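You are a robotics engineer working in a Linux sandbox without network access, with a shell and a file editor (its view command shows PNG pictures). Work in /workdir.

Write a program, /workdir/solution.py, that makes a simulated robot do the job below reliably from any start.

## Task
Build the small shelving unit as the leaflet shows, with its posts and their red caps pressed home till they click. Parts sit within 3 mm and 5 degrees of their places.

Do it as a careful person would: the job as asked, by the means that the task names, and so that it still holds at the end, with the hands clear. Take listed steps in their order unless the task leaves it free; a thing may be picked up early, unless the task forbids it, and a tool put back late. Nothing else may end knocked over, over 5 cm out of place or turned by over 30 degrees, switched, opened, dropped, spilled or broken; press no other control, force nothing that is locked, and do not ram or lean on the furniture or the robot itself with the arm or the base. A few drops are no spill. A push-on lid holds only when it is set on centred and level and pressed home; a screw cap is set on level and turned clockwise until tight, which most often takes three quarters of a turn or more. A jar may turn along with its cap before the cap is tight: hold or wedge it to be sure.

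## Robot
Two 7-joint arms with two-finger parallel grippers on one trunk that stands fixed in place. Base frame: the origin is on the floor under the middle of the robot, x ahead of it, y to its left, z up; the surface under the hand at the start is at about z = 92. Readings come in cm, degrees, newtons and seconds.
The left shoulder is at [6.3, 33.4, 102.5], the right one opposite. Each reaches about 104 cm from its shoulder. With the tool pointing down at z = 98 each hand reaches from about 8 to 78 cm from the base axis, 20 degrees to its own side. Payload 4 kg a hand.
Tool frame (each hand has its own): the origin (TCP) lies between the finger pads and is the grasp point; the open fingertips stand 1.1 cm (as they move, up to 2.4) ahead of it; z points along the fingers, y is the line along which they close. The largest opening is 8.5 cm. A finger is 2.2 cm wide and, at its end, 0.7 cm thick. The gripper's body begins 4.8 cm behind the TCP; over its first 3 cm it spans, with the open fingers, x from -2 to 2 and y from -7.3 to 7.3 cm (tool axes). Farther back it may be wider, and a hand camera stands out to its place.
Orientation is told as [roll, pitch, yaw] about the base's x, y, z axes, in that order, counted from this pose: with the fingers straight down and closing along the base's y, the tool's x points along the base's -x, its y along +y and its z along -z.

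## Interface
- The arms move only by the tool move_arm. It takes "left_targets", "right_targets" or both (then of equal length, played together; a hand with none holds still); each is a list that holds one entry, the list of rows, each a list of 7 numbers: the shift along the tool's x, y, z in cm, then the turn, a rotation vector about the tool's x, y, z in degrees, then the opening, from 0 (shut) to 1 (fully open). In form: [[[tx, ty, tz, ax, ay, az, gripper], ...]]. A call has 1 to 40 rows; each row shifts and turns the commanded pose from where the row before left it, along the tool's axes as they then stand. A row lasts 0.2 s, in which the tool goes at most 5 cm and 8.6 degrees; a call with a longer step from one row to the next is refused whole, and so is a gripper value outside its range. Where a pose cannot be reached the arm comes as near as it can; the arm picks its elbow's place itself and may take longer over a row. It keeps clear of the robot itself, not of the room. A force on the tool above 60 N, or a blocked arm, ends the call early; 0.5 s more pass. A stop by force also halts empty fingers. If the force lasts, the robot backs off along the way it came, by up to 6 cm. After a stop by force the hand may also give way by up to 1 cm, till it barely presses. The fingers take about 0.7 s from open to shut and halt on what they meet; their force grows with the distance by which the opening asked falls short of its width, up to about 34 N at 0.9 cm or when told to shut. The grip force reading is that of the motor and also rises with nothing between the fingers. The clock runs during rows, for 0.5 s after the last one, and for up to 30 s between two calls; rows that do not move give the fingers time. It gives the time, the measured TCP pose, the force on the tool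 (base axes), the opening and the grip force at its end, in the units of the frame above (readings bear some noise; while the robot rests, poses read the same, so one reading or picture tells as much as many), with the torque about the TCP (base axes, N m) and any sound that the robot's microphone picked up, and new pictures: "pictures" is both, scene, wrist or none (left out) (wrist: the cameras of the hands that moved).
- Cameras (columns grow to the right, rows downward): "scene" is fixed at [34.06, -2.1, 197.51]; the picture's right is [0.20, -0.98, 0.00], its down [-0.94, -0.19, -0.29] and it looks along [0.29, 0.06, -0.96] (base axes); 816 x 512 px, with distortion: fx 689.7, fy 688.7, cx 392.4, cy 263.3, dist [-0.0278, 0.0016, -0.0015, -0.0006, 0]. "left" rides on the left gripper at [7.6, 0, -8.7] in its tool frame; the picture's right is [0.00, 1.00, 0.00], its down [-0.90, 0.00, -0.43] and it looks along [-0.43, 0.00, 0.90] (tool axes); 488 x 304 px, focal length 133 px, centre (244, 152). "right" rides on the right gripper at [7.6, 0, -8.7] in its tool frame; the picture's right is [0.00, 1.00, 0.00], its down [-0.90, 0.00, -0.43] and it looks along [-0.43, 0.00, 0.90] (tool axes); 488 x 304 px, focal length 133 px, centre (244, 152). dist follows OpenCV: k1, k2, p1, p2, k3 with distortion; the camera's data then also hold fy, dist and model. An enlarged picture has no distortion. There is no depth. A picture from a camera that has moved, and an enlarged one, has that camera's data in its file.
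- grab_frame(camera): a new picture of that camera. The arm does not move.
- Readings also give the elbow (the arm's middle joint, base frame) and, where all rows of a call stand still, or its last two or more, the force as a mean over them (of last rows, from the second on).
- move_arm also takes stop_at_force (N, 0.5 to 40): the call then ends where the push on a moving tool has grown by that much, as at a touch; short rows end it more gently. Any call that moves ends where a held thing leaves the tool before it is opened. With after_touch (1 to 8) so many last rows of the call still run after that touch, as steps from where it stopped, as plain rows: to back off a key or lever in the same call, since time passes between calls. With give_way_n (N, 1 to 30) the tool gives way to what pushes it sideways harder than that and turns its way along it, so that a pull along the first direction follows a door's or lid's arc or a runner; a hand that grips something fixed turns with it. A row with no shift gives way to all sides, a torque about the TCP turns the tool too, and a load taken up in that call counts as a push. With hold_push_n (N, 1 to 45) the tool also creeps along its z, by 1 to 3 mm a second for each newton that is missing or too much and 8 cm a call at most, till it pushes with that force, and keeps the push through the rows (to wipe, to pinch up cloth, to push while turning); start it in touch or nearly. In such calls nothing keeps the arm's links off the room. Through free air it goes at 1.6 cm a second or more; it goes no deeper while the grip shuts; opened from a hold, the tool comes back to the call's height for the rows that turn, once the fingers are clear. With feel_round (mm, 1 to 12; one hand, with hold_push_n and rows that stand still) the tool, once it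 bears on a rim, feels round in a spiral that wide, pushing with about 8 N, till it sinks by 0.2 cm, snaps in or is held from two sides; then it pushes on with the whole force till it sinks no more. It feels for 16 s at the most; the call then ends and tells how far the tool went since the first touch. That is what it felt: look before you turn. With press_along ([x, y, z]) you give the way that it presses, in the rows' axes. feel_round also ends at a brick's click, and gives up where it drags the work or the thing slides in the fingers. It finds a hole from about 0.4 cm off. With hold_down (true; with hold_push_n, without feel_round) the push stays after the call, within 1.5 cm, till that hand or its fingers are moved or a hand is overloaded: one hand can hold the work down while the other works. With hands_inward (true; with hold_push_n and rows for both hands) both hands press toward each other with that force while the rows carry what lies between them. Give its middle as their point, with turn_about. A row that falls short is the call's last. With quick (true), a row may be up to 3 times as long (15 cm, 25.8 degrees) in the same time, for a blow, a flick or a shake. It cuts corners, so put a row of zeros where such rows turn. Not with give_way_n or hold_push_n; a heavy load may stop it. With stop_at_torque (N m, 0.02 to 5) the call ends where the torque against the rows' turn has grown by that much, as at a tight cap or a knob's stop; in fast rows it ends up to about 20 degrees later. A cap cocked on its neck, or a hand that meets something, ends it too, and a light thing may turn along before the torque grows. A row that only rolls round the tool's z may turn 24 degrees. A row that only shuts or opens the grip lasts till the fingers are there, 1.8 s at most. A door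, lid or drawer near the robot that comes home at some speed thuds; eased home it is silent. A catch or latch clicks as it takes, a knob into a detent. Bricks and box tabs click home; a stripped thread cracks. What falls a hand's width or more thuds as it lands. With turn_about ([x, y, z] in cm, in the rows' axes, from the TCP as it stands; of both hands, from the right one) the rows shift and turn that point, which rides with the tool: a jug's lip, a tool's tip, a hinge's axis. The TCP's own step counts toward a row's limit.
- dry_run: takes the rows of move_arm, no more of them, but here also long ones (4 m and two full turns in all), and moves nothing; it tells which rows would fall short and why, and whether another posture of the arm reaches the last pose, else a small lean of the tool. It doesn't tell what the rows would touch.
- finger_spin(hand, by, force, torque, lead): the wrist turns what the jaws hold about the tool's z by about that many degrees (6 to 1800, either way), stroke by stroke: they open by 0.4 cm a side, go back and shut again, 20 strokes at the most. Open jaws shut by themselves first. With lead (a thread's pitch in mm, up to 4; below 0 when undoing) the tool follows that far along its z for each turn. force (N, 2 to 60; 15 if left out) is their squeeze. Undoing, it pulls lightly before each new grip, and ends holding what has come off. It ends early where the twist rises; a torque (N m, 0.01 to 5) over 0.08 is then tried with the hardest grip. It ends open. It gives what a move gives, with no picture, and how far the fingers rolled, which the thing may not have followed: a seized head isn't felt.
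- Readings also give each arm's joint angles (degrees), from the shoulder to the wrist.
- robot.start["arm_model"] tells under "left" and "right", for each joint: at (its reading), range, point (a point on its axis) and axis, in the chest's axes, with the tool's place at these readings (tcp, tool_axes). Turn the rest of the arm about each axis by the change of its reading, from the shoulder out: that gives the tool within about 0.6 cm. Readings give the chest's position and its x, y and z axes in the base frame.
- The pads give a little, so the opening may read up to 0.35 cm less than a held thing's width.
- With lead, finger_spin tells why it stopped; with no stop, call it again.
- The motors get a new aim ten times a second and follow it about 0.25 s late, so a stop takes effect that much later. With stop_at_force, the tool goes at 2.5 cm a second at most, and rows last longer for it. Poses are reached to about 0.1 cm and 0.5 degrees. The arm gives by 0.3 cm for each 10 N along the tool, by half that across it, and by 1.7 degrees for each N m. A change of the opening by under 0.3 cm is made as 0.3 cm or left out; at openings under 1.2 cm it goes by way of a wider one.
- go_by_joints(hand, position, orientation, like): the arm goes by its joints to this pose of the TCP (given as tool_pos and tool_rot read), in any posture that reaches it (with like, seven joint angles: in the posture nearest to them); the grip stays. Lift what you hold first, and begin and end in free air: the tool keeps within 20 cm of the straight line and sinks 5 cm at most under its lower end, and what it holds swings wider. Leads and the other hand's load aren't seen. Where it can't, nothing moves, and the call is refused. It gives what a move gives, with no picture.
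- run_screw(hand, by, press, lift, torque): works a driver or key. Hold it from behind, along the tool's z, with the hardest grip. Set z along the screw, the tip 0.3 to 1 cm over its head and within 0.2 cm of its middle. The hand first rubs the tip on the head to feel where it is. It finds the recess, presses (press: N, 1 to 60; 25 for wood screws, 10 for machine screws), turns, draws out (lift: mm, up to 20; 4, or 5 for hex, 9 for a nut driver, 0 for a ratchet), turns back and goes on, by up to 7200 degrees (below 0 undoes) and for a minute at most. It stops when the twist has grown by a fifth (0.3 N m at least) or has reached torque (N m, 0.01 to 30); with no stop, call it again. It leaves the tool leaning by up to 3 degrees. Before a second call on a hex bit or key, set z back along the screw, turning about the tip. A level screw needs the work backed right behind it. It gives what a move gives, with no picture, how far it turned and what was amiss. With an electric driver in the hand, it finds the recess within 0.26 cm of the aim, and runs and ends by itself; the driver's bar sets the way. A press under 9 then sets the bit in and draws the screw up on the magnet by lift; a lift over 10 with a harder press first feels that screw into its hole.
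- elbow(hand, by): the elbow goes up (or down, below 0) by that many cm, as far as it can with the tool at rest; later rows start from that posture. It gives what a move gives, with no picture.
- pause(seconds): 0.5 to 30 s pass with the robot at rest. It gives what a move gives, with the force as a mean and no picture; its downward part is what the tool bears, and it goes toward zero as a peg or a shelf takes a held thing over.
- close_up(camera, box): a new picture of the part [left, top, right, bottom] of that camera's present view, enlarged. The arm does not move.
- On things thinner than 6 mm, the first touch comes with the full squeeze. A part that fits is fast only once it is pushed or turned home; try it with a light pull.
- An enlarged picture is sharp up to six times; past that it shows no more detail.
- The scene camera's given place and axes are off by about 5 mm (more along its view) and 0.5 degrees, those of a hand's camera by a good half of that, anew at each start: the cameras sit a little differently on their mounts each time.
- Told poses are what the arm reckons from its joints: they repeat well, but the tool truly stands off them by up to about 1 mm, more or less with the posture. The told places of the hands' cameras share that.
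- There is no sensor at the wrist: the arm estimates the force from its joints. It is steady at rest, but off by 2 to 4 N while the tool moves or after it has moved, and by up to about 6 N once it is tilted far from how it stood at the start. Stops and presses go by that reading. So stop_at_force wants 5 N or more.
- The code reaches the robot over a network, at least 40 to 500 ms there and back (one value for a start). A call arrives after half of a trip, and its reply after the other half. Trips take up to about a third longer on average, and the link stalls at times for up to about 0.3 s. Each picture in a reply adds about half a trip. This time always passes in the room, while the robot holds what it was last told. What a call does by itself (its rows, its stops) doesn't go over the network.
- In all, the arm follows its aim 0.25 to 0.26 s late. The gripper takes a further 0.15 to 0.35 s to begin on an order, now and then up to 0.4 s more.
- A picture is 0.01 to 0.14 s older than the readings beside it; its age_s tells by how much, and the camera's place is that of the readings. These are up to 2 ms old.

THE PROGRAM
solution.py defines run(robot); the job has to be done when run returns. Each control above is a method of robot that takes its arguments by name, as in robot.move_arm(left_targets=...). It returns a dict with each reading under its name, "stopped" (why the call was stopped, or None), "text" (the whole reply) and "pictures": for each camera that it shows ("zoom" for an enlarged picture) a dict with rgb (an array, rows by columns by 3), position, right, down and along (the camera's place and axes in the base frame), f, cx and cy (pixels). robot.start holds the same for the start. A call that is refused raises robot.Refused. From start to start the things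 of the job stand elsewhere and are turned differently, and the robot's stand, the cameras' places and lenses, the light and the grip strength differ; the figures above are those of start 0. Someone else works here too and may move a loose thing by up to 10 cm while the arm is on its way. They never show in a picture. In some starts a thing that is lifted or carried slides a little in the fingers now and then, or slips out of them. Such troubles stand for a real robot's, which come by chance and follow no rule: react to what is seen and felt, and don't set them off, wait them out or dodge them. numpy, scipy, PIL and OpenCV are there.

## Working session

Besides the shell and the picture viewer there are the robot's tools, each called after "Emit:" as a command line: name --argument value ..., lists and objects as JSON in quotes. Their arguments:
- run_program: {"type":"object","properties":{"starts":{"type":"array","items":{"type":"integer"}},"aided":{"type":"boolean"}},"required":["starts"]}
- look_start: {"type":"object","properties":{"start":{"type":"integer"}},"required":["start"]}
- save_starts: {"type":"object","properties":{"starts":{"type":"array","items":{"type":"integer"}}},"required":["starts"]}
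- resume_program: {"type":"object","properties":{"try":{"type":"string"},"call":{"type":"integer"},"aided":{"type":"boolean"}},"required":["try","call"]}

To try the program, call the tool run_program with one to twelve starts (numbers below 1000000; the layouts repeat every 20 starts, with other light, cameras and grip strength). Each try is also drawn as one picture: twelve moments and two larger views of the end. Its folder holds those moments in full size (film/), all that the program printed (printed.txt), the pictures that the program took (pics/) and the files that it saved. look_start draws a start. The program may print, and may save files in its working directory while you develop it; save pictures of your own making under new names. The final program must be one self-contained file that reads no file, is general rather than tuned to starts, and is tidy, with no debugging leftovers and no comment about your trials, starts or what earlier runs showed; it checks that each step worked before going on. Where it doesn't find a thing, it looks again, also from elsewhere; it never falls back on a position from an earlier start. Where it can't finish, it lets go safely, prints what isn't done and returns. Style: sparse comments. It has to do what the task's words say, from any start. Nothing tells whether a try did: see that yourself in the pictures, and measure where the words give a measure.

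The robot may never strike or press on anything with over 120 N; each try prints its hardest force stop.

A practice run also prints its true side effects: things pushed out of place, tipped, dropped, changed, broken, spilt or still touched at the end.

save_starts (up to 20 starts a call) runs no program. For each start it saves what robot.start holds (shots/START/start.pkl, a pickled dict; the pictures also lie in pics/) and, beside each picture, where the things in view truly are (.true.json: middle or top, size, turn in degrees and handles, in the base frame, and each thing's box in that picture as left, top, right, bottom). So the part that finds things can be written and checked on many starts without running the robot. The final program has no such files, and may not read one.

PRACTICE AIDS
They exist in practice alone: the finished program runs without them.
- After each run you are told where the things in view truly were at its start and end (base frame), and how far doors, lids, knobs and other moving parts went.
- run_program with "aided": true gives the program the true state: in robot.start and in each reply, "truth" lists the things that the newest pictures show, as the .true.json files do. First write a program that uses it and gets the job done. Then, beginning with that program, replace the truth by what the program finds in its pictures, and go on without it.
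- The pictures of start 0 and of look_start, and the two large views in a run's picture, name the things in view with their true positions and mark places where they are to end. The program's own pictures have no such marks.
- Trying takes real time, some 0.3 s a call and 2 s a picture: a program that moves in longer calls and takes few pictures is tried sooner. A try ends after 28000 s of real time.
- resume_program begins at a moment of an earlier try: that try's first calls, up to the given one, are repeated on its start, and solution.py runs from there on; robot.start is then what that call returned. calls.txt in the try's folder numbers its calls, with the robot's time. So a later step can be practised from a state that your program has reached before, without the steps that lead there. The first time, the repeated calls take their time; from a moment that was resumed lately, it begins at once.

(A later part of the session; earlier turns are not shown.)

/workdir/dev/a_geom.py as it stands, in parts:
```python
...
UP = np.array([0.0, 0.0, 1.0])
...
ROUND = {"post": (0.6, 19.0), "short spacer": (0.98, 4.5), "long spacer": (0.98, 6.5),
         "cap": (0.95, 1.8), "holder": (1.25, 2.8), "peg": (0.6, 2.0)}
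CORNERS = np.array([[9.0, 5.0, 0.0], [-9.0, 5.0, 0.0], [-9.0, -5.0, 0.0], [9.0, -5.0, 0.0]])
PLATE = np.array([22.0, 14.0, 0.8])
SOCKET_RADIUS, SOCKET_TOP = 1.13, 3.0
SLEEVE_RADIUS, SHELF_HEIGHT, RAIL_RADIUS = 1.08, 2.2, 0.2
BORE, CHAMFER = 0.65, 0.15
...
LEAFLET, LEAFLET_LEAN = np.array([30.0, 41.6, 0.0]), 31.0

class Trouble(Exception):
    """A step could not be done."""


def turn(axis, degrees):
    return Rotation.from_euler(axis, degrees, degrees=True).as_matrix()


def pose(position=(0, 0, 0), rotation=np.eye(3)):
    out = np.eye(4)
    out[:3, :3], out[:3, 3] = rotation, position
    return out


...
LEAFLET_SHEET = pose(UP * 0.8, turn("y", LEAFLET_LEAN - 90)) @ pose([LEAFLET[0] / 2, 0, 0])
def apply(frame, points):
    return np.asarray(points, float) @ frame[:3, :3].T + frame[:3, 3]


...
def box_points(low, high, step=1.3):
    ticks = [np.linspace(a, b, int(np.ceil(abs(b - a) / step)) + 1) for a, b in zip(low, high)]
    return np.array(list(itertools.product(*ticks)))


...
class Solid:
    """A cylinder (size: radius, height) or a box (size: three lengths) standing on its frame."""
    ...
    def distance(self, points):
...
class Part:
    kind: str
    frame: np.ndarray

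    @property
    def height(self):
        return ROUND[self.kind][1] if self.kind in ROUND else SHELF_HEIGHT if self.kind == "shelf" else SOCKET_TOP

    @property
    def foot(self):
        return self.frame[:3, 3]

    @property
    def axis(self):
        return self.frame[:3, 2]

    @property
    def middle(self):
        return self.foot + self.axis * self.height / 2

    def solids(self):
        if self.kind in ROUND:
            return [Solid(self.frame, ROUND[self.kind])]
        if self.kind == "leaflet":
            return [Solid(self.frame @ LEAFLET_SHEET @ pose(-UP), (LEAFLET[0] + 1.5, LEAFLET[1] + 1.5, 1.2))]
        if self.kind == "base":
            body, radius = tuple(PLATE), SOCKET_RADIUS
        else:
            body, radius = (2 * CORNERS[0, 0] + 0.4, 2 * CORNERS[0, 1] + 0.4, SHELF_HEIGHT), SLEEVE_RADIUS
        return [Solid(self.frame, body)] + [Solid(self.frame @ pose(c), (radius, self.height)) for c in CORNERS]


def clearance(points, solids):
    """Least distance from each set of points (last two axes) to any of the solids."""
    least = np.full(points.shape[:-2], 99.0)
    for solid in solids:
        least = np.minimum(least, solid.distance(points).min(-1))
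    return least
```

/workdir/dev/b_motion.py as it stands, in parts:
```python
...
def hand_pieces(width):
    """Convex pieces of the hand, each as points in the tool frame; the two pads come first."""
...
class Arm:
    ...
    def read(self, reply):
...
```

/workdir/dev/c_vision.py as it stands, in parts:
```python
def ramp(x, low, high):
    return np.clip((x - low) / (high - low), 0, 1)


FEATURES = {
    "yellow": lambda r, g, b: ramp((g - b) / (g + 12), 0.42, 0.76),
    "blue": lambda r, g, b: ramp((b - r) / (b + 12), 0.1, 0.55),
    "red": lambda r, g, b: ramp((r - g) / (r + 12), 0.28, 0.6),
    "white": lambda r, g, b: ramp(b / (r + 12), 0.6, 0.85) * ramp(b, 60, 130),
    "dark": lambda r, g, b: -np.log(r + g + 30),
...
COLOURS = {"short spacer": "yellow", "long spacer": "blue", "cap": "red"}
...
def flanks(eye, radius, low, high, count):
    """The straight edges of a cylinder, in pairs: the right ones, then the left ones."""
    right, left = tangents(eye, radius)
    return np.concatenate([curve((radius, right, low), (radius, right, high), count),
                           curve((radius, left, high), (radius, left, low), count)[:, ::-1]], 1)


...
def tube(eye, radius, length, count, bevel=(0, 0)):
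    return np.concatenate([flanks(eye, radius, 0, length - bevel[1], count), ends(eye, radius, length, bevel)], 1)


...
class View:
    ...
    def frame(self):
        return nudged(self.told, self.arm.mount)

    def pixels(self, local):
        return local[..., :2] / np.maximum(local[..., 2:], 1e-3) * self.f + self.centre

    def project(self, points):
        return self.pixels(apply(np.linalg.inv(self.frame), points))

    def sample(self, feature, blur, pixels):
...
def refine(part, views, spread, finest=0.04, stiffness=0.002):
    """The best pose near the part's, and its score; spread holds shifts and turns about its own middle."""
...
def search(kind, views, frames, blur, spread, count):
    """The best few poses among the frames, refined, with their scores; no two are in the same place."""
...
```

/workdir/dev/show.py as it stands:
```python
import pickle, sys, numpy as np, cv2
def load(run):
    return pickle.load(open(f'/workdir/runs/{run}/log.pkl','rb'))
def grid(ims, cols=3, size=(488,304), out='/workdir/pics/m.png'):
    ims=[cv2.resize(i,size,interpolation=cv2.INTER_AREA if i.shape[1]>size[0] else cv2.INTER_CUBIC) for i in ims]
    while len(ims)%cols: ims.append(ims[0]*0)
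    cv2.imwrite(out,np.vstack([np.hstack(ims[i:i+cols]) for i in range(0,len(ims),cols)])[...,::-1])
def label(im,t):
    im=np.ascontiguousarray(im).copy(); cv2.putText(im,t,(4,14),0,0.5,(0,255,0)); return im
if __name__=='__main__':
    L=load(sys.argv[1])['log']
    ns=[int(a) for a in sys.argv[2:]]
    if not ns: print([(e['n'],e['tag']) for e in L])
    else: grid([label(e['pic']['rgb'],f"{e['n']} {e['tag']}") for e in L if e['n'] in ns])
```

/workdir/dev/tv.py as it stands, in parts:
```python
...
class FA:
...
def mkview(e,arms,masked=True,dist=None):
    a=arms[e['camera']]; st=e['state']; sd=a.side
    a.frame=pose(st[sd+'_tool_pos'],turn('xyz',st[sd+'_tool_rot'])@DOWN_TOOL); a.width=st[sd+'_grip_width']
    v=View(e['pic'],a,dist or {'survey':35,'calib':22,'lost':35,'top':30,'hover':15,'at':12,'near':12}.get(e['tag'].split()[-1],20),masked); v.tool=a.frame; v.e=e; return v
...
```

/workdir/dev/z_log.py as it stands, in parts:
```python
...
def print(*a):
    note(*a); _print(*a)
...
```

View /workdir/pics/m.png

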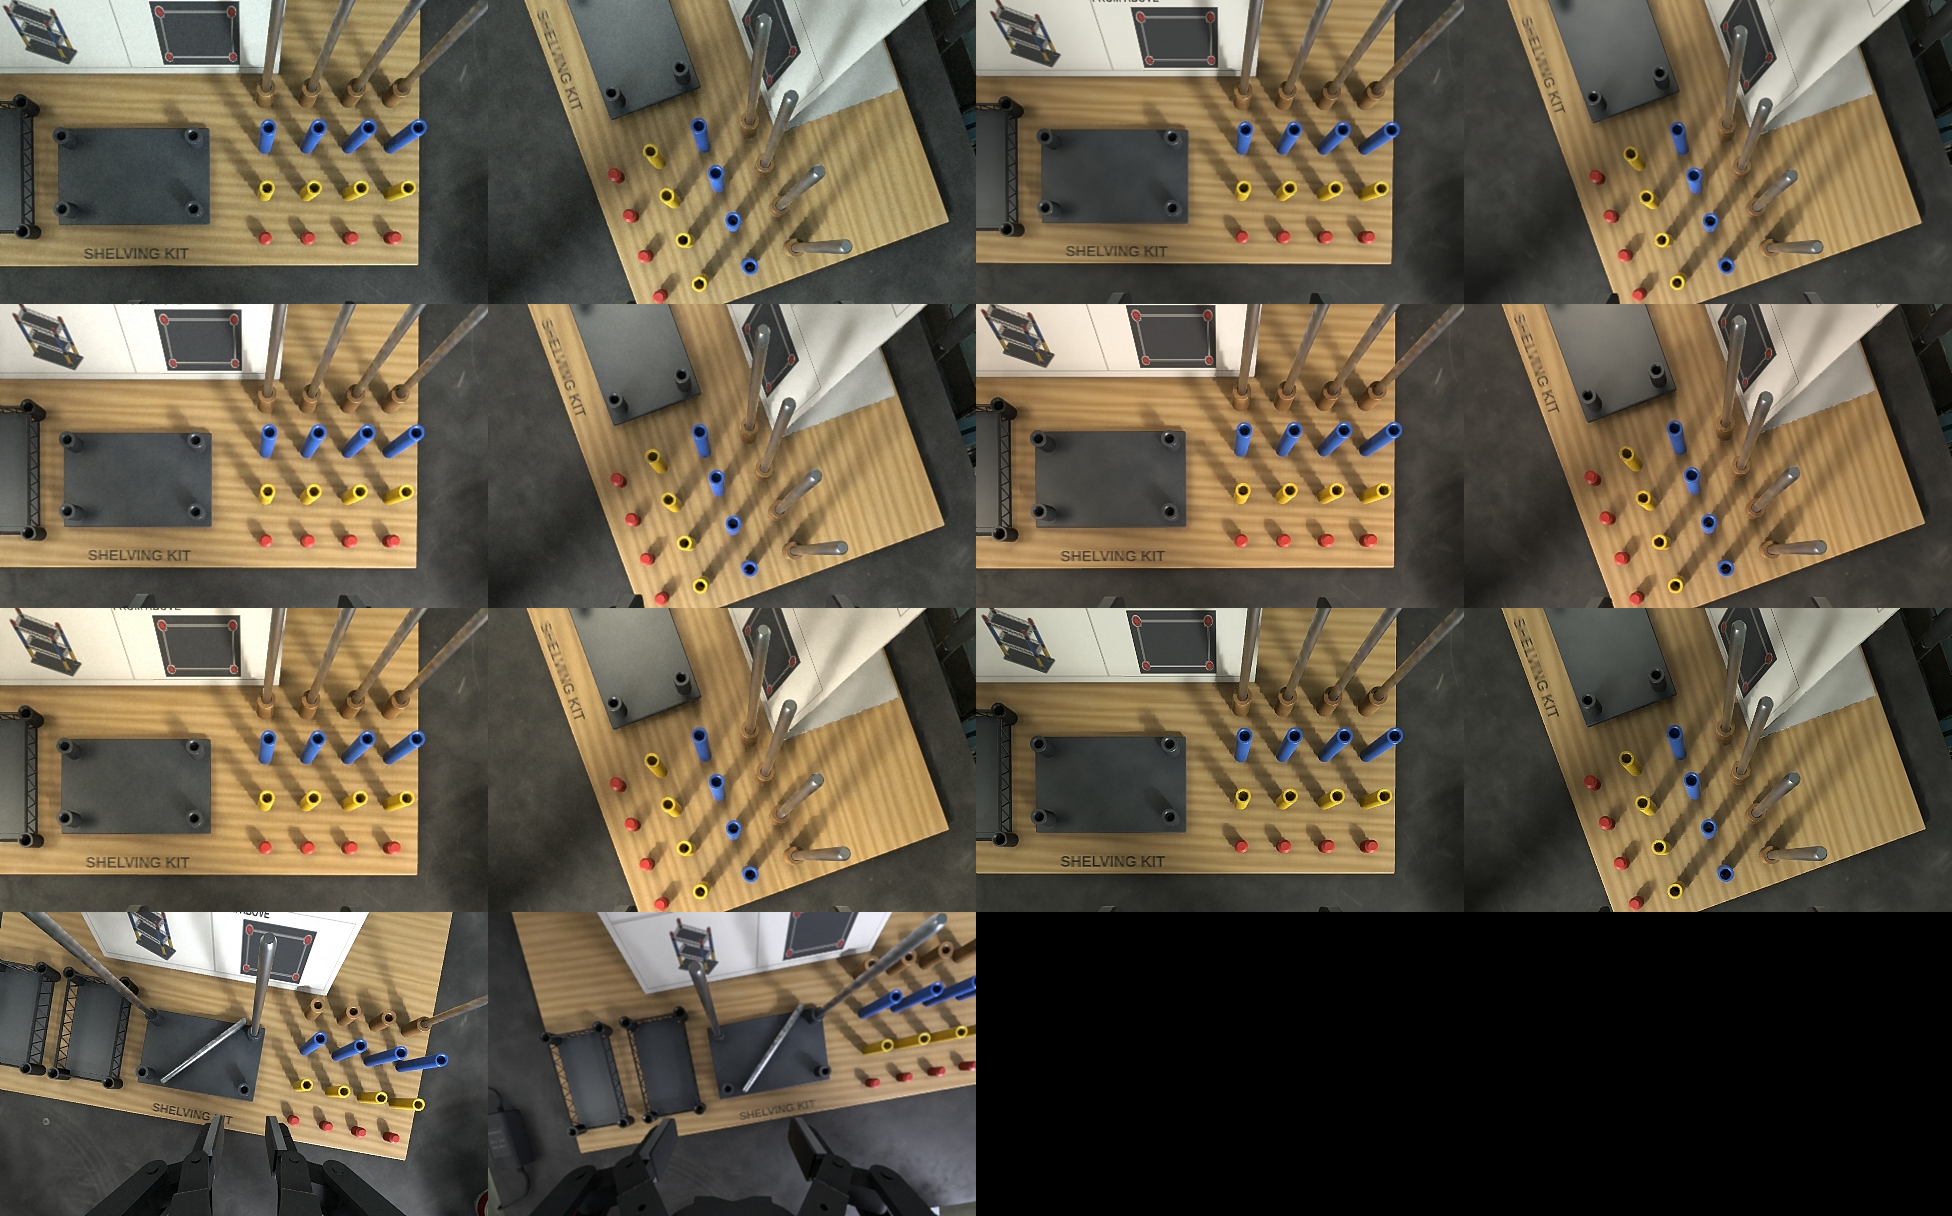

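```bash
cd /workdir && cat > /tmp/t7.py <<'E'
exec(open('/workdir/dev/tv.py').read())
def lattice(step,z,turns=(np.eye(3),)):
    pts=box_points((36,-45,z),(84,55,z),step)
    F=np.tile(np.eye(4),(len(turns),len(pts),1,1)); F[...,:3,3]=pts; F[...,:3,:3]=np.array(turns)[:,None]
    return F.reshape(-1,4,4)
yaws=lambda a:[turn('z',x) for x in a]
for run in sys.argv[1:]:
    L=load(run)['log']; arms={s:FA(s) for s in('left','right')}
    V=[mkview(e,arms,dist=35) for e in L]; V=[V[i] for i in (0,1,2,4,5,6)]
    P=[]
    for kind,F,blur,spread,n in (('base',lattice(2.5,93,yaws(range(0,180,12))),1.2,(1.2,1.2,0.8,0,0,5),2),('shelf',lattice(2.5,93,yaws(range(0,180,12))),1.0,(1.2,1.2,0.3,0,0,5),4),
        ('leaflet',lattice(2.5,93,yaws(range(-60,61,10))),1.5,(1.5,1.5,0,0,0,5),2),
        ('post',lattice(0.7,93.2),0.3,(0.4,0.4,0,0,0,0),7),('short spacer',lattice(1,93.2),0.5,(0.5,0.5,0,0,0,0),5),('long spacer',lattice(1,93.2),0.5,(0.5,0.5,0,0,0,0),5),('cap',lattice(1,93.2),0.5,(0.5,0.5,0,0,0,0),5)):
        t=time.time(); r=search(kind,V,F,blur,spread,n)
        print(kind,len(F),'%.1fs'%(time.time()-t),' '.join('(%.1f %.1f%s %.2f)'%(*p.foot[:2],'' if kind in ROUND else ' %.1f %.0f'%(p.foot[2],np.degrees(np.arctan2(p.frame[1,0],p.frame[0,0]))),s) for p,s in r))
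E
(python /tmp/t7.py 012_start2 012_start9 > /tmp/o1 & python /tmp/t7.py 012_start13 012_start17 > /tmp/o2; wait); cat /tmp/o1 /tmp/o2
```

```text
base 12915 7.4s (61.8 8.3 93.0 90 0.49) (37.7 -22.0 92.6 -0 0.26)
shelf 12915 36.5s (62.7 43.0 91.9 0 0.55) (62.8 28.1 91.8 0 0.48) (62.0 8.5 93.3 89 0.25) (66.5 32.4 93.1 89 0.19)
leaflet 11193 4.2s (76.4 8.0 93.0 2 0.35) (76.4 8.0 93.0 2 0.35)
post 10080 8.6s (52.3 32.5 0.43) (77.8 -7.0 0.37) (66.1 -29.0 0.36) (66.4 -23.2 0.36) (65.9 -17.3 0.35) (79.0 2.9 0.35) (53.3 34.6 0.35)
short spacer 4949 3.0s (59.3 -29.8 0.61) (59.3 -23.5 0.55) (59.4 -23.5 0.55) (59.3 -10.9 0.54) (59.4 -17.3 0.52)
long spacer 4949 4.0s (66.3 -23.6 0.70) (66.4 -29.8 0.69) (66.3 -11.1 0.61) (66.3 -17.3 0.61) (53.2 33.5 0.16)
cap 4949 1.8s (52.8 -29.8 0.67) (52.8 -23.5 0.56) (52.8 -17.2 0.56) (52.8 -10.9 0.56) (52.8 -10.9 0.56)
base 12915 8.1s (61.7 8.0 93.1 90 0.48) (62.6 28.1 92.1 0 0.37)
shelf 12915 38.8s (62.7 43.0 93.0 0 0.59) (62.7 28.1 92.9 0 0.48) (62.2 8.1 93.3 90 0.23) (66.6 32.2 92.8 91 0.22)
leaflet 11193 4.1s (76.8 7.7 93.0 2 0.34) (76.8 7.7 93.0 2 0.34)
post 10080 10.2s (53.3 33.0 0.45) (52.6 40.8 0.42) (53.4 34.6 0.39) (80.3 -7.0 0.39) (53.2 37.4 0.36) (66.3 -17.6 0.36) (66.5 -23.7 0.35)
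short spacer 4949 4.3s (59.7 -29.6 0.60) (59.5 -17.3 0.51) (59.4 -11.1 0.50) (59.5 -23.5 0.48) (59.5 -23.5 0.48)
long spacer 4949 4.3s (66.8 -29.7 0.65) (66.7 -23.5 0.56) (66.6 -17.3 0.53) (66.6 -11.2 0.53) (53.2 32.9 0.22)
cap 4949 2.1s (53.2 -29.7 0.67) (53.2 -23.5 0.58) (53.2 -23.5 0.58) (53.1 -17.3 0.57) (53.0 -11.0 0.52)
base 12915 8.6s (62.2 7.8 93.1 90 0.57) (63.1 28.0 92.6 0 0.38)
shelf 12915 37.1s (63.2 43.0 93.4 0 0.60) (63.2 28.0 93.3 -0 0.47) (63.2 28.0 93.3 -0 0.47) (62.1 7.8 93.5 90 0.22)
leaflet 11193 4.0s (77.2 7.8 93.0 -0 0.39) (77.2 7.9 93.0 0 0.38)
post 10080 9.7s (52.7 32.6 0.45) (52.8 35.3 0.40) (79.1 -7.0 0.37) (66.1 -28.8 0.36) (66.1 -17.5 0.36) (77.8 -7.1 0.34) (66.6 -23.3 0.34)
short spacer 4949 4.0s (59.4 -29.8 0.61) (59.5 -23.6 0.60) (59.6 -11.2 0.60) (59.5 -17.4 0.59) (67.0 -30.2 0.15)
long spacer 4949 3.6s (66.4 -29.8 0.65) (66.4 -23.6 0.62) (66.5 -17.4 0.60) (66.5 -11.2 0.58) (53.7 33.2 0.21)
cap 4949 2.4s (53.0 -29.7 0.69) (53.1 -11.2 0.66) (53.1 -17.4 0.65) (53.0 -23.6 0.64) (53.0 -23.6 0.64)
base 12915 8.2s (62.0 7.8 93.5 90 0.60) (63.0 27.9 92.6 -0 0.37)
shelf 12915 40.6s (63.2 43.0 93.4 -0 0.55) (63.1 28.0 93.5 -0 0.48) (63.1 28.0 93.4 -0 0.48) (61.8 7.5 93.8 90 0.21)
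leaflet 11193 3.7s (77.1 7.9 93.0 -0 0.52) (77.1 7.9 93.0 -0 0.52)
post 10080 10.2s (52.6 32.6 0.45) (52.7 35.2 0.38) (66.0 -28.6 0.38) (52.8 40.9 0.37) (77.7 -7.0 0.37) (66.0 -17.4 0.36) (66.5 -22.9 0.36)
short spacer 4949 4.2s (59.3 -29.7 0.62) (59.4 -17.2 0.57) (59.4 -23.3 0.57) (59.4 -11.0 0.57) (66.7 -29.7 0.16)
long spacer 4949 4.3s (66.4 -29.7 0.67) (66.4 -23.4 0.66) (66.4 -17.2 0.63) (66.4 -11.0 0.61) (53.6 33.2 0.20)
cap 4949 2.5s (52.9 -29.6 0.70) (52.9 -23.4 0.62) (52.9 -23.5 0.62) (52.9 -17.2 0.59) (52.9 -11.1 0.58)
```

```bash
cd /workdir && cat > /tmp/t8.py <<'E'
exec(open('/workdir/dev/tv.py').read())
def lattice(step,z,turns=(np.eye(3),)):
    pts=box_points((36,-45,z),(84,55,z),step)
    F=np.tile(np.eye(4),(len(turns),len(pts),1,1)); F[...,:3,3]=pts; F[...,:3,:3]=np.array(turns)[:,None]
    return F.reshape(-1,4,4)
FEATURES['gate']=lambda r,g,b: ramp(g,45,70)*ramp(b/(r+5),0.3,0.45)*ramp(b/(r+5),1.5,1.2)*ramp(g/(r+5),0.6,0.75)
def raw(self,frames,blur):
    local = np.linalg.inv(self.frame) @ frames
    eye = -np.einsum("nji,nj->ni", local[:, :3, :3], local[:, :3, 3])
    blur = 2 ** (np.round(2 * np.log2(max(0.7, blur * self.scale))) / 2)
    lines=flanks(eye,0.6,3,18.7,6)
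    points = lines.reshape(len(lines), -1, 3) @ local[:, :3, :3].transpose(0, 2, 1) + local[:, None, :3, 3]
    points = points.reshape(lines.shape).astype(np.float32); pixels = self.pixels(points)
    way = np.gradient(pixels, axis=2); length = np.linalg.norm(way, axis=-1, keepdims=True) + 1e-6
    left = way[..., ::-1] * np.float32([1, -1]) / length * float(1.2 * blur + 0.4)
    left[:,6:]*=1
    step = self.sample('any', blur, pixels + left) - self.sample('any', blur, pixels - left)
    gate=self.sample('gate',0.7,(pixels[:,:6]+pixels[:,6:])/2)
    seen=np.isfinite(step[...,0]).mean(2); step=np.nan_to_num(step).mean(2); gate=np.nan_to_num(gate).mean(2)[...,0]
    return step,gate,np.minimum(seen[:,:6],seen[:,6:])
ys=(-11,-17.2,-23.4,-29.6)
for run in sys.argv[1:]:
    L=load(run)['log']; arms={s:FA(s) for s in('left','right')}
    V=[mkview(e,arms,dist=35) for e in L]; V=[V[i] for i in (0,1,2,4,5,6)]
    F=lattice(0.5,93.2); P=F[:,:3,3]
    dt=np.array([np.linalg.norm(P[:,:2]-[73.5,y],axis=1) for y in ys])
    for blur in (0.15,0.3):
        R=[raw(v,F,blur) for v in V]; step,gate,seen=[np.concatenate([r[i] for r in R],1) if i else np.stack([r[0] for r in R],1) for i in range(3)]
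        a,b=step[:,:,:6].reshape(len(F),-1,3),step[:,:,6:].reshape(len(F),-1,3)
        rms=lambda s:np.sqrt((s**2).mean(-1))
        for name,m in (('abs',np.sqrt(rms(a)*rms(b))),('dot',np.sqrt(np.maximum(0,(a*b).mean(-1)))),('min',np.minimum(rms(a),rms(b))*((a*b).sum(-1)>0))):
          for sat in (0.25,0.1):
            for g in (0,1):
                s=(m/(m+sat)*(gate if g else 1)).sum(1)/np.maximum(seen.sum(1)+1,10)
                f=np.where(dt.min(0)>2.0,s,0); i=f.argmax()
                print(run,blur,name,sat,g,'true',np.array([s[d<0.8].max() for d in dt]),'false %.2f'%f[i],P[i,:2])
E
python /tmp/t8.py 012_start13
```

```text
012_start13 0.15 abs 0.25 0 true [0.34 0.34 0.34 0.35] false 0.52 [53.5 33. ]
012_start13 0.15 abs 0.25 1 true [0.34 0.33 0.34 0.34] false 0.41 [52.5 33.5]
012_start13 0.15 abs 0.1 0 true [0.54 0.53 0.56 0.55] false 0.66 [53.5 33. ]
012_start13 0.15 abs 0.1 1 true [0.54 0.52 0.55 0.55] false 0.59 [52.5 33.5]
012_start13 0.15 dot 0.25 0 true [0.3  0.24 0.23 0.23] false 0.51 [53.5 33. ]
012_start13 0.15 dot 0.25 1 true [0.29 0.23 0.23 0.23] false 0.24 [ 81.5 -12. ]
012_start13 0.15 dot 0.1 0 true [0.47 0.35 0.37 0.35] false 0.66 [53.5 33. ]
012_start13 0.15 dot 0.1 1 true [0.47 0.33 0.37 0.34] false 0.42 [ 81.5 -12. ]
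012_start13 0.15 min 0.25 0 true [0.25 0.21 0.21 0.22] false 0.48 [53.5 33. ]
012_start13 0.15 min 0.25 1 true [0.25 0.2  0.21 0.22] false 0.19 [ 78.  -14.5]
012_start13 0.15 min 0.1 0 true [0.42 0.32 0.34 0.35] false 0.61 [53.5 33. ]
012_start13 0.15 min 0.1 1 true [0.42 0.31 0.34 0.34] false 0.31 [ 81.5 -12. ]
012_start13 0.3 abs 0.25 0 true [0.41 0.35 0.36 0.42] false 0.59 [53.5 33. ]
012_start13 0.3 abs 0.25 1 true [0.41 0.34 0.35 0.42] false 0.46 [52.5 33.5]
012_start13 0.3 abs 0.1 0 true [0.62 0.55 0.58 0.64] false 0.74 [53.5 33. ]
012_start13 0.3 abs 0.1 1 true [0.62 0.54 0.56 0.63] false 0.63 [52.5 33.5]
012_start13 0.3 dot 0.25 0 true [0.27 0.25 0.26 0.29] false 0.58 [53.5 33. ]
012_start13 0.3 dot 0.25 1 true [0.27 0.24 0.24 0.29] false 0.30 [ 81.5 -12. ]
012_start13 0.3 dot 0.1 0 true [0.4  0.37 0.41 0.44] false 0.73 [53.5 32.5]
012_start13 0.3 dot 0.1 1 true [0.4  0.36 0.38 0.44] false 0.47 [ 81.5 -12. ]
012_start13 0.3 min 0.25 0 true [0.23 0.23 0.23 0.28] false 0.53 [53.5 33. ]
012_start13 0.3 min 0.25 1 true [0.23 0.23 0.23 0.28] false 0.24 [ 81.5 -12. ]
012_start13 0.3 min 0.1 0 true [0.36 0.37 0.38 0.43] false 0.68 [53.5 33. ]
012_start13 0.3 min 0.1 1 true [0.35 0.37 0.37 0.43] false 0.40 [ 81.5 -12. ]
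```

```bash
cd /workdir && python - <<'E'
import re
p='dev/a_geom.py'; s=open(p).read()
s=s.replace('''class Trouble(Exception):
    """A step could not be done."""
''','''class Trouble(Exception):
    """A step could not be done."""


class Astray(Trouble):
    """A part is not where it was thought to be."""
''')
s=s.replace('''SLEEVE_RADIUS, SHELF_HEIGHT, RAIL_RADIUS = 1.08, 2.2, 0.2''','''SLEEVE_RADIUS, SHELF_HEIGHT, SHELF_FLOOR, RAIL_RADIUS = 1.08, 2.2, 0.3, 0.2''')
old=s[s.index('    def solids(self):\n        if self.kind in ROUND:'):s.index('def clearance')]
new='''    @property
    def upright(self):
        return self.axis[2] > 0.97

    def core(self):
        """Points on the part's axis, or on those of its corner tubes."""
        along = np.outer(np.linspace(0.3, 0.7, 3) * self.height, UP)
        return apply(self.frame, along if self.kind in ROUND else (CORNERS[:, None] + along).reshape(-1, 3))

    def points(self):
        return np.vstack([solid.points() for solid in self.solids()])

    def solids(self):
        if self.kind in ROUND:
            return [Solid(self.frame, ROUND[self.kind])]
        if self.kind == "leaflet":
            return [Solid(self.frame @ LEAFLET_SHEET @ pose(-UP), (LEAFLET[0] + 1.5, LEAFLET[1] + 1.5, 1.2))]
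        if self.kind == "base":
            boxes, radius = [((0, 0, 0), tuple(PLATE))], SOCKET_RADIUS
        else:
            (x, y, _), wall = CORNERS[0], 2 * RAIL_RADIUS
            boxes, radius = [((0, 0, 0), (2 * x, 2 * y, SHELF_FLOOR))], SLEEVE_RADIUS
            for side in (1, -1):
                boxes += [((0, side * y, 0), (2 * x, wall, SHELF_HEIGHT)), ((side * x, 0, 0), (wall, 2 * y, SHELF_HEIGHT))]
        return ([Solid(self.frame @ pose(place), size) for place, size in boxes]
                + [Solid(self.frame @ pose(corner), (radius, self.height)) for corner in CORNERS])


'''
s=s.replace(old,new)
old=s[s.index('def clearance'):]
new='''def clearance(points, solids, far=12.0):
    """Least distance, up to far, from each set of points (last two axes) to any of the solids."""
    sets = points.reshape(-1, *points.shape[-2:])
    centres = sets.mean(1)
    sizes = np.linalg.norm(sets - centres[:, None], axis=2).max(1)
    least = np.full(len(sets), far)
    for solid in solids:
        near = solid.distance(centres) - sizes < least
        if near.any():
            least[near] = np.minimum(least[near], solid.distance(sets[near]).min(1))
    return least.reshape(points.shape[:-2])
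'''
s=s.replace(old,new)
open(p,'w').write(s)
E
cat > /tmp/t9.py <<'E'
exec(open('/workdir/dev/tv.py').read())
print([len(p) for p in hand_pieces(3)], sum(len(p) for p in hand_pieces(3)))
FEATURES['brown']=lambda r,g,b: 2.5*ramp((r-g)/(r+12),0.05,0.45)
COLOURS['holder']='brown'
_o=outline
def outline(kind,eye):
    if kind=='holder': return [('brown',tube(eye,*ROUND[kind],1))]
    return _o(kind,eye)
def lattice(step,z,turns=(np.eye(3),)):
    pts=box_points((36,-45,z),(84,55,z),step)
    F=np.tile(np.eye(4),(len(turns),len(pts),1,1)); F[...,:3,3]=pts; F[...,:3,:3]=np.array(turns)[:,None]
    return F.reshape(-1,4,4)
for run in sys.argv[1:]:
    L=load(run)['log']; arms={s:FA(s) for s in('left','right')}
    V=[mkview(e,arms,dist=35) for e in L]; V=[V[i] for i in (0,1,2,4,5,6)]
    F=lattice(1,93.2); F=F[np.min([np.linalg.norm(F[:,:2,3]-[53,y],axis=1) for y in (-11,-17.2,-23.4,-29.6)],0)>2.2]
    r=search('holder',V,F,0.5,(0.5,0.5,0,0,0,0),7)
    print(' '.join('(%.1f %.1f %.2f | %.1f %.1f %.2f)'%(*p.foot[:2],s,*q.foot[:2],t) for p,s in r for q,t in [refine(Part('post',p.frame),V,(0.25,0.25,0,0,0,0),0.08)]))
E
python /tmp/t9.py 012_start2 012_start3 012_start5 012_start9 012_start13 012_start17
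```

```text
[36, 36, 36, 36, 36, 36, 36, 36, 60, 144, 96, 45, 27] 660
(73.4 -29.7 0.42 | 73.2 -29.7 0.41) (73.5 -17.3 0.34 | 73.4 -17.3 0.32) (73.4 -11.0 0.32 | 73.5 -11.1 0.36) (73.5 -23.5 0.31 | 73.4 -23.6 0.34) (63.0 34.0 0.19 | 63.2 33.7 0.23) (64.7 20.9 0.17 | 64.6 21.1 0.13) (60.2 21.0 0.16 | 60.7 21.5 0.19)
(73.4 -29.6 0.38 | 73.5 -29.7 0.40) (73.3 -23.6 0.37 | 73.7 -23.5 0.34) (73.4 -11.3 0.31 | 73.6 -11.2 0.34) (69.4 34.3 0.24 | 69.2 34.0 0.18) (74.2 25.8 0.24 | 73.7 25.3 0.11) (70.0 49.3 0.23 | 69.9 48.6 0.14) (65.1 20.3 0.19 | 65.2 20.7 0.14)
(73.4 -29.6 0.36 | 73.5 -29.6 0.36) (56.4 33.8 0.31 | 55.7 33.1 0.25) (74.5 25.9 0.25 | 74.3 25.7 0.06) (61.4 20.3 0.22 | 61.1 20.9 0.15) (58.5 20.4 0.21 | 59.0 21.0 0.14) (64.5 20.1 0.21 | 64.7 19.9 0.13) (63.0 20.3 0.21 | 63.1 20.5 0.12)
(73.8 -29.7 0.39 | 73.8 -29.7 0.41) (73.5 -17.5 0.31 | 73.6 -17.3 0.32) (73.5 -23.6 0.29 | 73.6 -23.5 0.32) (60.3 20.9 0.23 | 60.6 21.5 0.21) (65.0 20.7 0.22 | 64.9 20.8 0.14) (58.6 20.9 0.22 | 59.2 21.5 0.17) (73.8 26.2 0.21 | 73.4 25.8 0.10)
(73.4 -29.8 0.41 | 73.4 -29.8 0.45) (73.5 -11.2 0.35 | 73.6 -11.1 0.36) (56.3 34.5 0.27 | 55.1 34.7 0.27) (74.8 25.9 0.22 | 74.7 25.6 0.09) (59.1 20.3 0.21 | 59.3 19.9 0.14) (65.1 20.2 0.21 | 65.5 19.6 0.15) (60.9 20.4 0.19 | 60.7 21.4 0.18)
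(73.4 -29.6 0.40 | 73.4 -29.6 0.46) (73.4 -23.5 0.34 | 73.4 -23.4 0.37) (73.4 -17.3 0.33 | 73.4 -17.3 0.36) (73.3 -11.1 0.31 | 73.5 -11.0 0.39) (74.8 25.8 0.22 | 74.3 25.5 0.11) (58.6 20.6 0.21 | 58.3 20.4 0.14) (64.8 20.4 0.20 | 64.8 20.4 0.15)
```

```bash
cd /workdir && cat > /tmp/t10.py <<'E'
exec(open('/workdir/dev/tv.py').read())
ims=[]
for run in ('012_start2','012_start5','012_start9'):
    L=load(run)['log']
    for i in (1,4,5):
        rgb=L[i]['pic']['rgb'].astype(np.float32); r,g,b=cv2.split(cv2.GaussianBlur(rgb,(0,0),1))
        ims.append(cv2.applyColorMap((255*ramp((r-g)/(r+12),0,0.5)).astype(np.uint8),cv2.COLORMAP_TURBO)[...,::-1])
grid(ims,3,(610,380))
E
python /tmp/t10.py
```

```text
(no output)
```

View /workdir/pics/m.png

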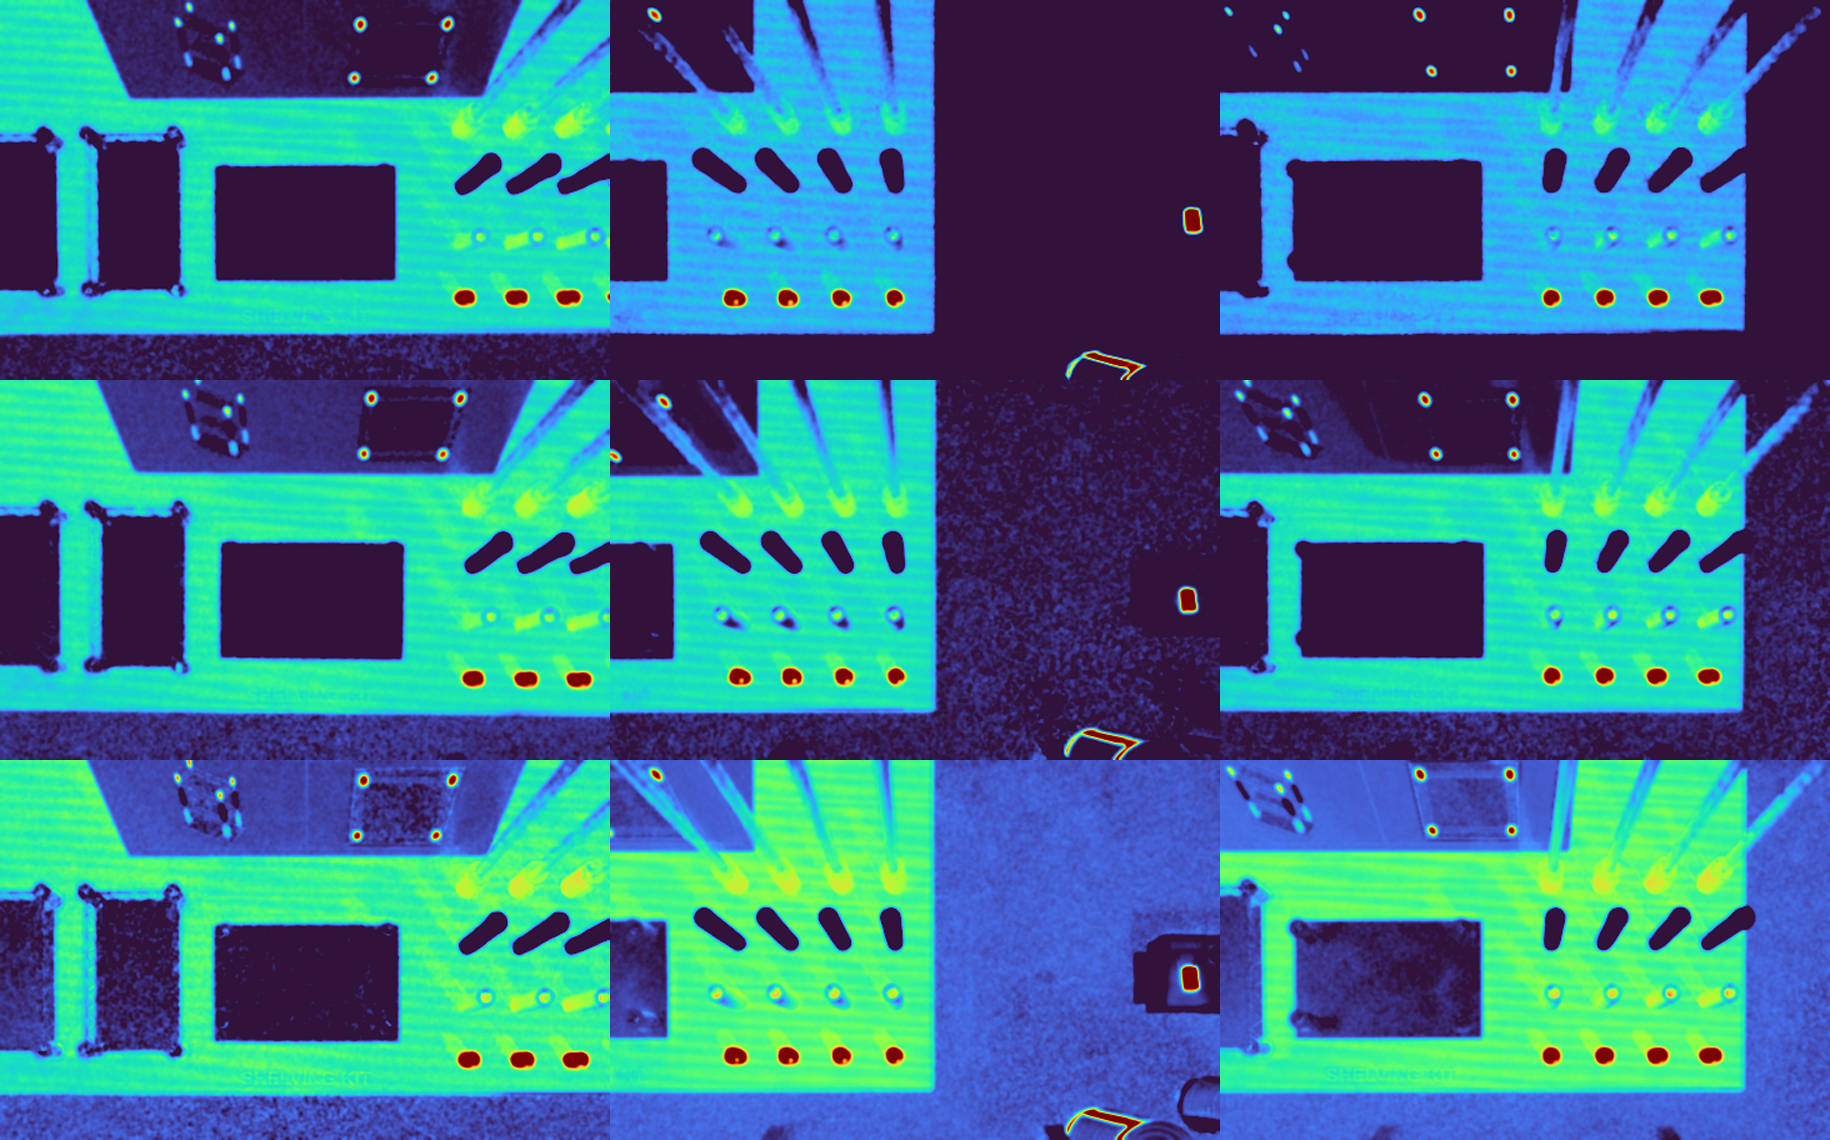

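```bash
cd /workdir && sed -i "s|^FEATURES\['brown'\].*|def above_most(x): return ramp(x-np.percentile(x,85),0,0.07)\nFEATURES['brown']=lambda r,g,b: above_most((r-g)/(r+12))|" /tmp/t9.py && python /tmp/t9.py 012_start2 012_start3 012_start5 012_start9 012_start13 012_start17
```

```text
[36, 36, 36, 36, 36, 36, 36, 36, 60, 144, 96, 45, 27] 660
(73.4 -29.7 0.52 | 73.2 -29.7 0.41) (73.4 -17.3 0.44 | 73.4 -17.3 0.32) (73.5 -23.5 0.43 | 73.4 -23.6 0.34) (73.4 -11.0 0.41 | 73.5 -11.1 0.36) (59.9 -16.9 0.23 | 59.2 -17.1 0.28) (58.9 -23.4 0.21 | 59.4 -23.9 0.29) (59.7 -30.2 0.21 | 59.4 -29.8 0.32)
(73.4 -23.6 0.51 | 73.7 -23.5 0.34) (73.4 -17.5 0.50 | 73.4 -17.5 0.32) (73.4 -29.7 0.48 | 73.5 -29.7 0.40) (73.5 -11.2 0.44 | 73.7 -11.2 0.34) (59.3 -17.8 0.27 | 59.6 -17.5 0.26) (59.2 -23.9 0.24 | 59.8 -23.8 0.28) (60.2 -29.6 0.24 | 59.9 -29.6 0.29)
(73.5 -29.6 0.48 | 73.5 -29.6 0.36) (73.5 -11.3 0.43 | 73.6 -11.3 0.34) (73.5 -23.7 0.40 | 73.6 -23.6 0.36) (73.4 -17.5 0.40 | 73.5 -17.4 0.35) (60.2 -29.5 0.21 | 59.8 -29.6 0.29) (60.3 -17.0 0.21 | 60.2 -17.4 0.21) (60.2 -23.4 0.20 | 60.7 -23.1 0.28)
(73.8 -29.7 0.50 | 73.8 -29.7 0.41) (73.5 -17.5 0.42 | 73.6 -17.3 0.32) (73.5 -23.6 0.38 | 73.6 -23.5 0.32) (73.5 -11.3 0.33 | 73.4 -11.3 0.35) (59.7 -17.3 0.32 | 59.6 -17.1 0.25) (59.3 -23.8 0.31 | 59.9 -23.9 0.26) (60.3 -29.5 0.24 | 59.7 -29.6 0.31)
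(73.4 -29.8 0.53 | 73.4 -29.8 0.45) (73.5 -11.2 0.48 | 73.6 -11.1 0.36) (73.5 -23.6 0.48 | 73.5 -23.6 0.35) (73.5 -17.4 0.47 | 73.5 -17.4 0.33) (60.2 -10.8 0.25 | 59.6 -10.9 0.28) (59.8 -17.4 0.24 | 59.9 -17.9 0.28) (60.0 -30.2 0.21 | 59.5 -29.8 0.30)
(73.4 -29.7 0.48 | 73.4 -29.6 0.46) (73.5 -23.5 0.47 | 73.4 -23.4 0.37) (73.4 -17.3 0.46 | 73.4 -17.3 0.36) (73.3 -11.1 0.42 | 73.5 -11.0 0.39) (59.1 -17.3 0.27 | 59.3 -17.1 0.29) (59.2 -29.8 0.26 | 59.5 -29.5 0.31) (59.0 -23.7 0.25 | 59.5 -23.6 0.30)
```

```bash
cd /workdir && cat > /tmp/t11.py <<'E'
exec(open('/workdir/dev/tv.py').read())
FEATURES['wood']=lambda r,g,b: ramp((r-b)/(r+12),0.12,0.4)
_o=outline
for run in ('010_start7','010_start1'):
    L=load(run)['log']; arms={s:FA(s) for s in('left','right')}
    for s,m in zip(arms,pickle.load(open(f'/tmp/mount_{run}.pkl','rb')).values() if isinstance(pickle.load(open(f'/tmp/mount_{run}.pkl','rb')),dict) else pickle.load(open(f'/tmp/mount_{run}.pkl','rb'))): print(s,m)
for run in ('012_start2','012_start5','012_start9','012_start17'):
    L=load(run)['log']; arms={s:FA(s) for s in('left','right')}
    V=[mkview(e,arms,dist=35) for e in L]
    # scan each edge
    for name,vals,mk in (('front',np.arange(46,50,.1),lambda t:(np.array([[t,y,93.2] for y in range(-28,46,2)]),[1,0,0])),('right',np.arange(-35,-31,.1),lambda t:(np.array([[x,t,93.2] for x in range(50,70)]),[0,1,0])),('left',np.arange(48,53,.1),lambda t:(np.array([[x,t,93.2] for x in range(74,84)]),[0,-1,0])),('back',np.arange(85,100,.1),lambda t:(np.array([[t,y,93.2] for y in range(-31,-20)]),[-1,0,0]))):
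        sc=[]
        for t in vals:
            P,n=mk(t); n=np.array(n)*0.2
            sc.append(np.nanmean([v.sample('wood',1.0,v.project(P+n)[None].astype(np.float32))-v.sample('wood',1.0,v.project(P-n)[None].astype(np.float32)) for v in V]))
        print(name,round(vals[np.nanargmax(sc)],1),round(np.nanmax(sc),2),end='; ')
    print()
E
python /tmp/t11.py 2>&1 | grep -v Warn
```

```text
left [ 0.39 -0.11 -0.44  0.01 -0.    0.  ]
right [-0.04 -0.1   0.42 -0.   -0.    0.  ]
left [ 0.07 -0.1  -0.51 -0.01 -0.    0.  ]
right [-0.03  0.12  0.2   0.01  0.01 -0.  ]
front 48.6 0.42; right -34.3 0.52; left 49.6 0.67; back 97.2 0.66; 
front 48.9 0.42; right -34.2 0.46; left 49.4 0.65; back 96.8 0.73; 
front 48.9 0.38; right -34.4 0.66; left 50.0 0.57; back 97.5 0.73; 
front 48.7 0.52; right -34.2 0.63; left 50.3 0.62; back 97.3 0.7; 
```

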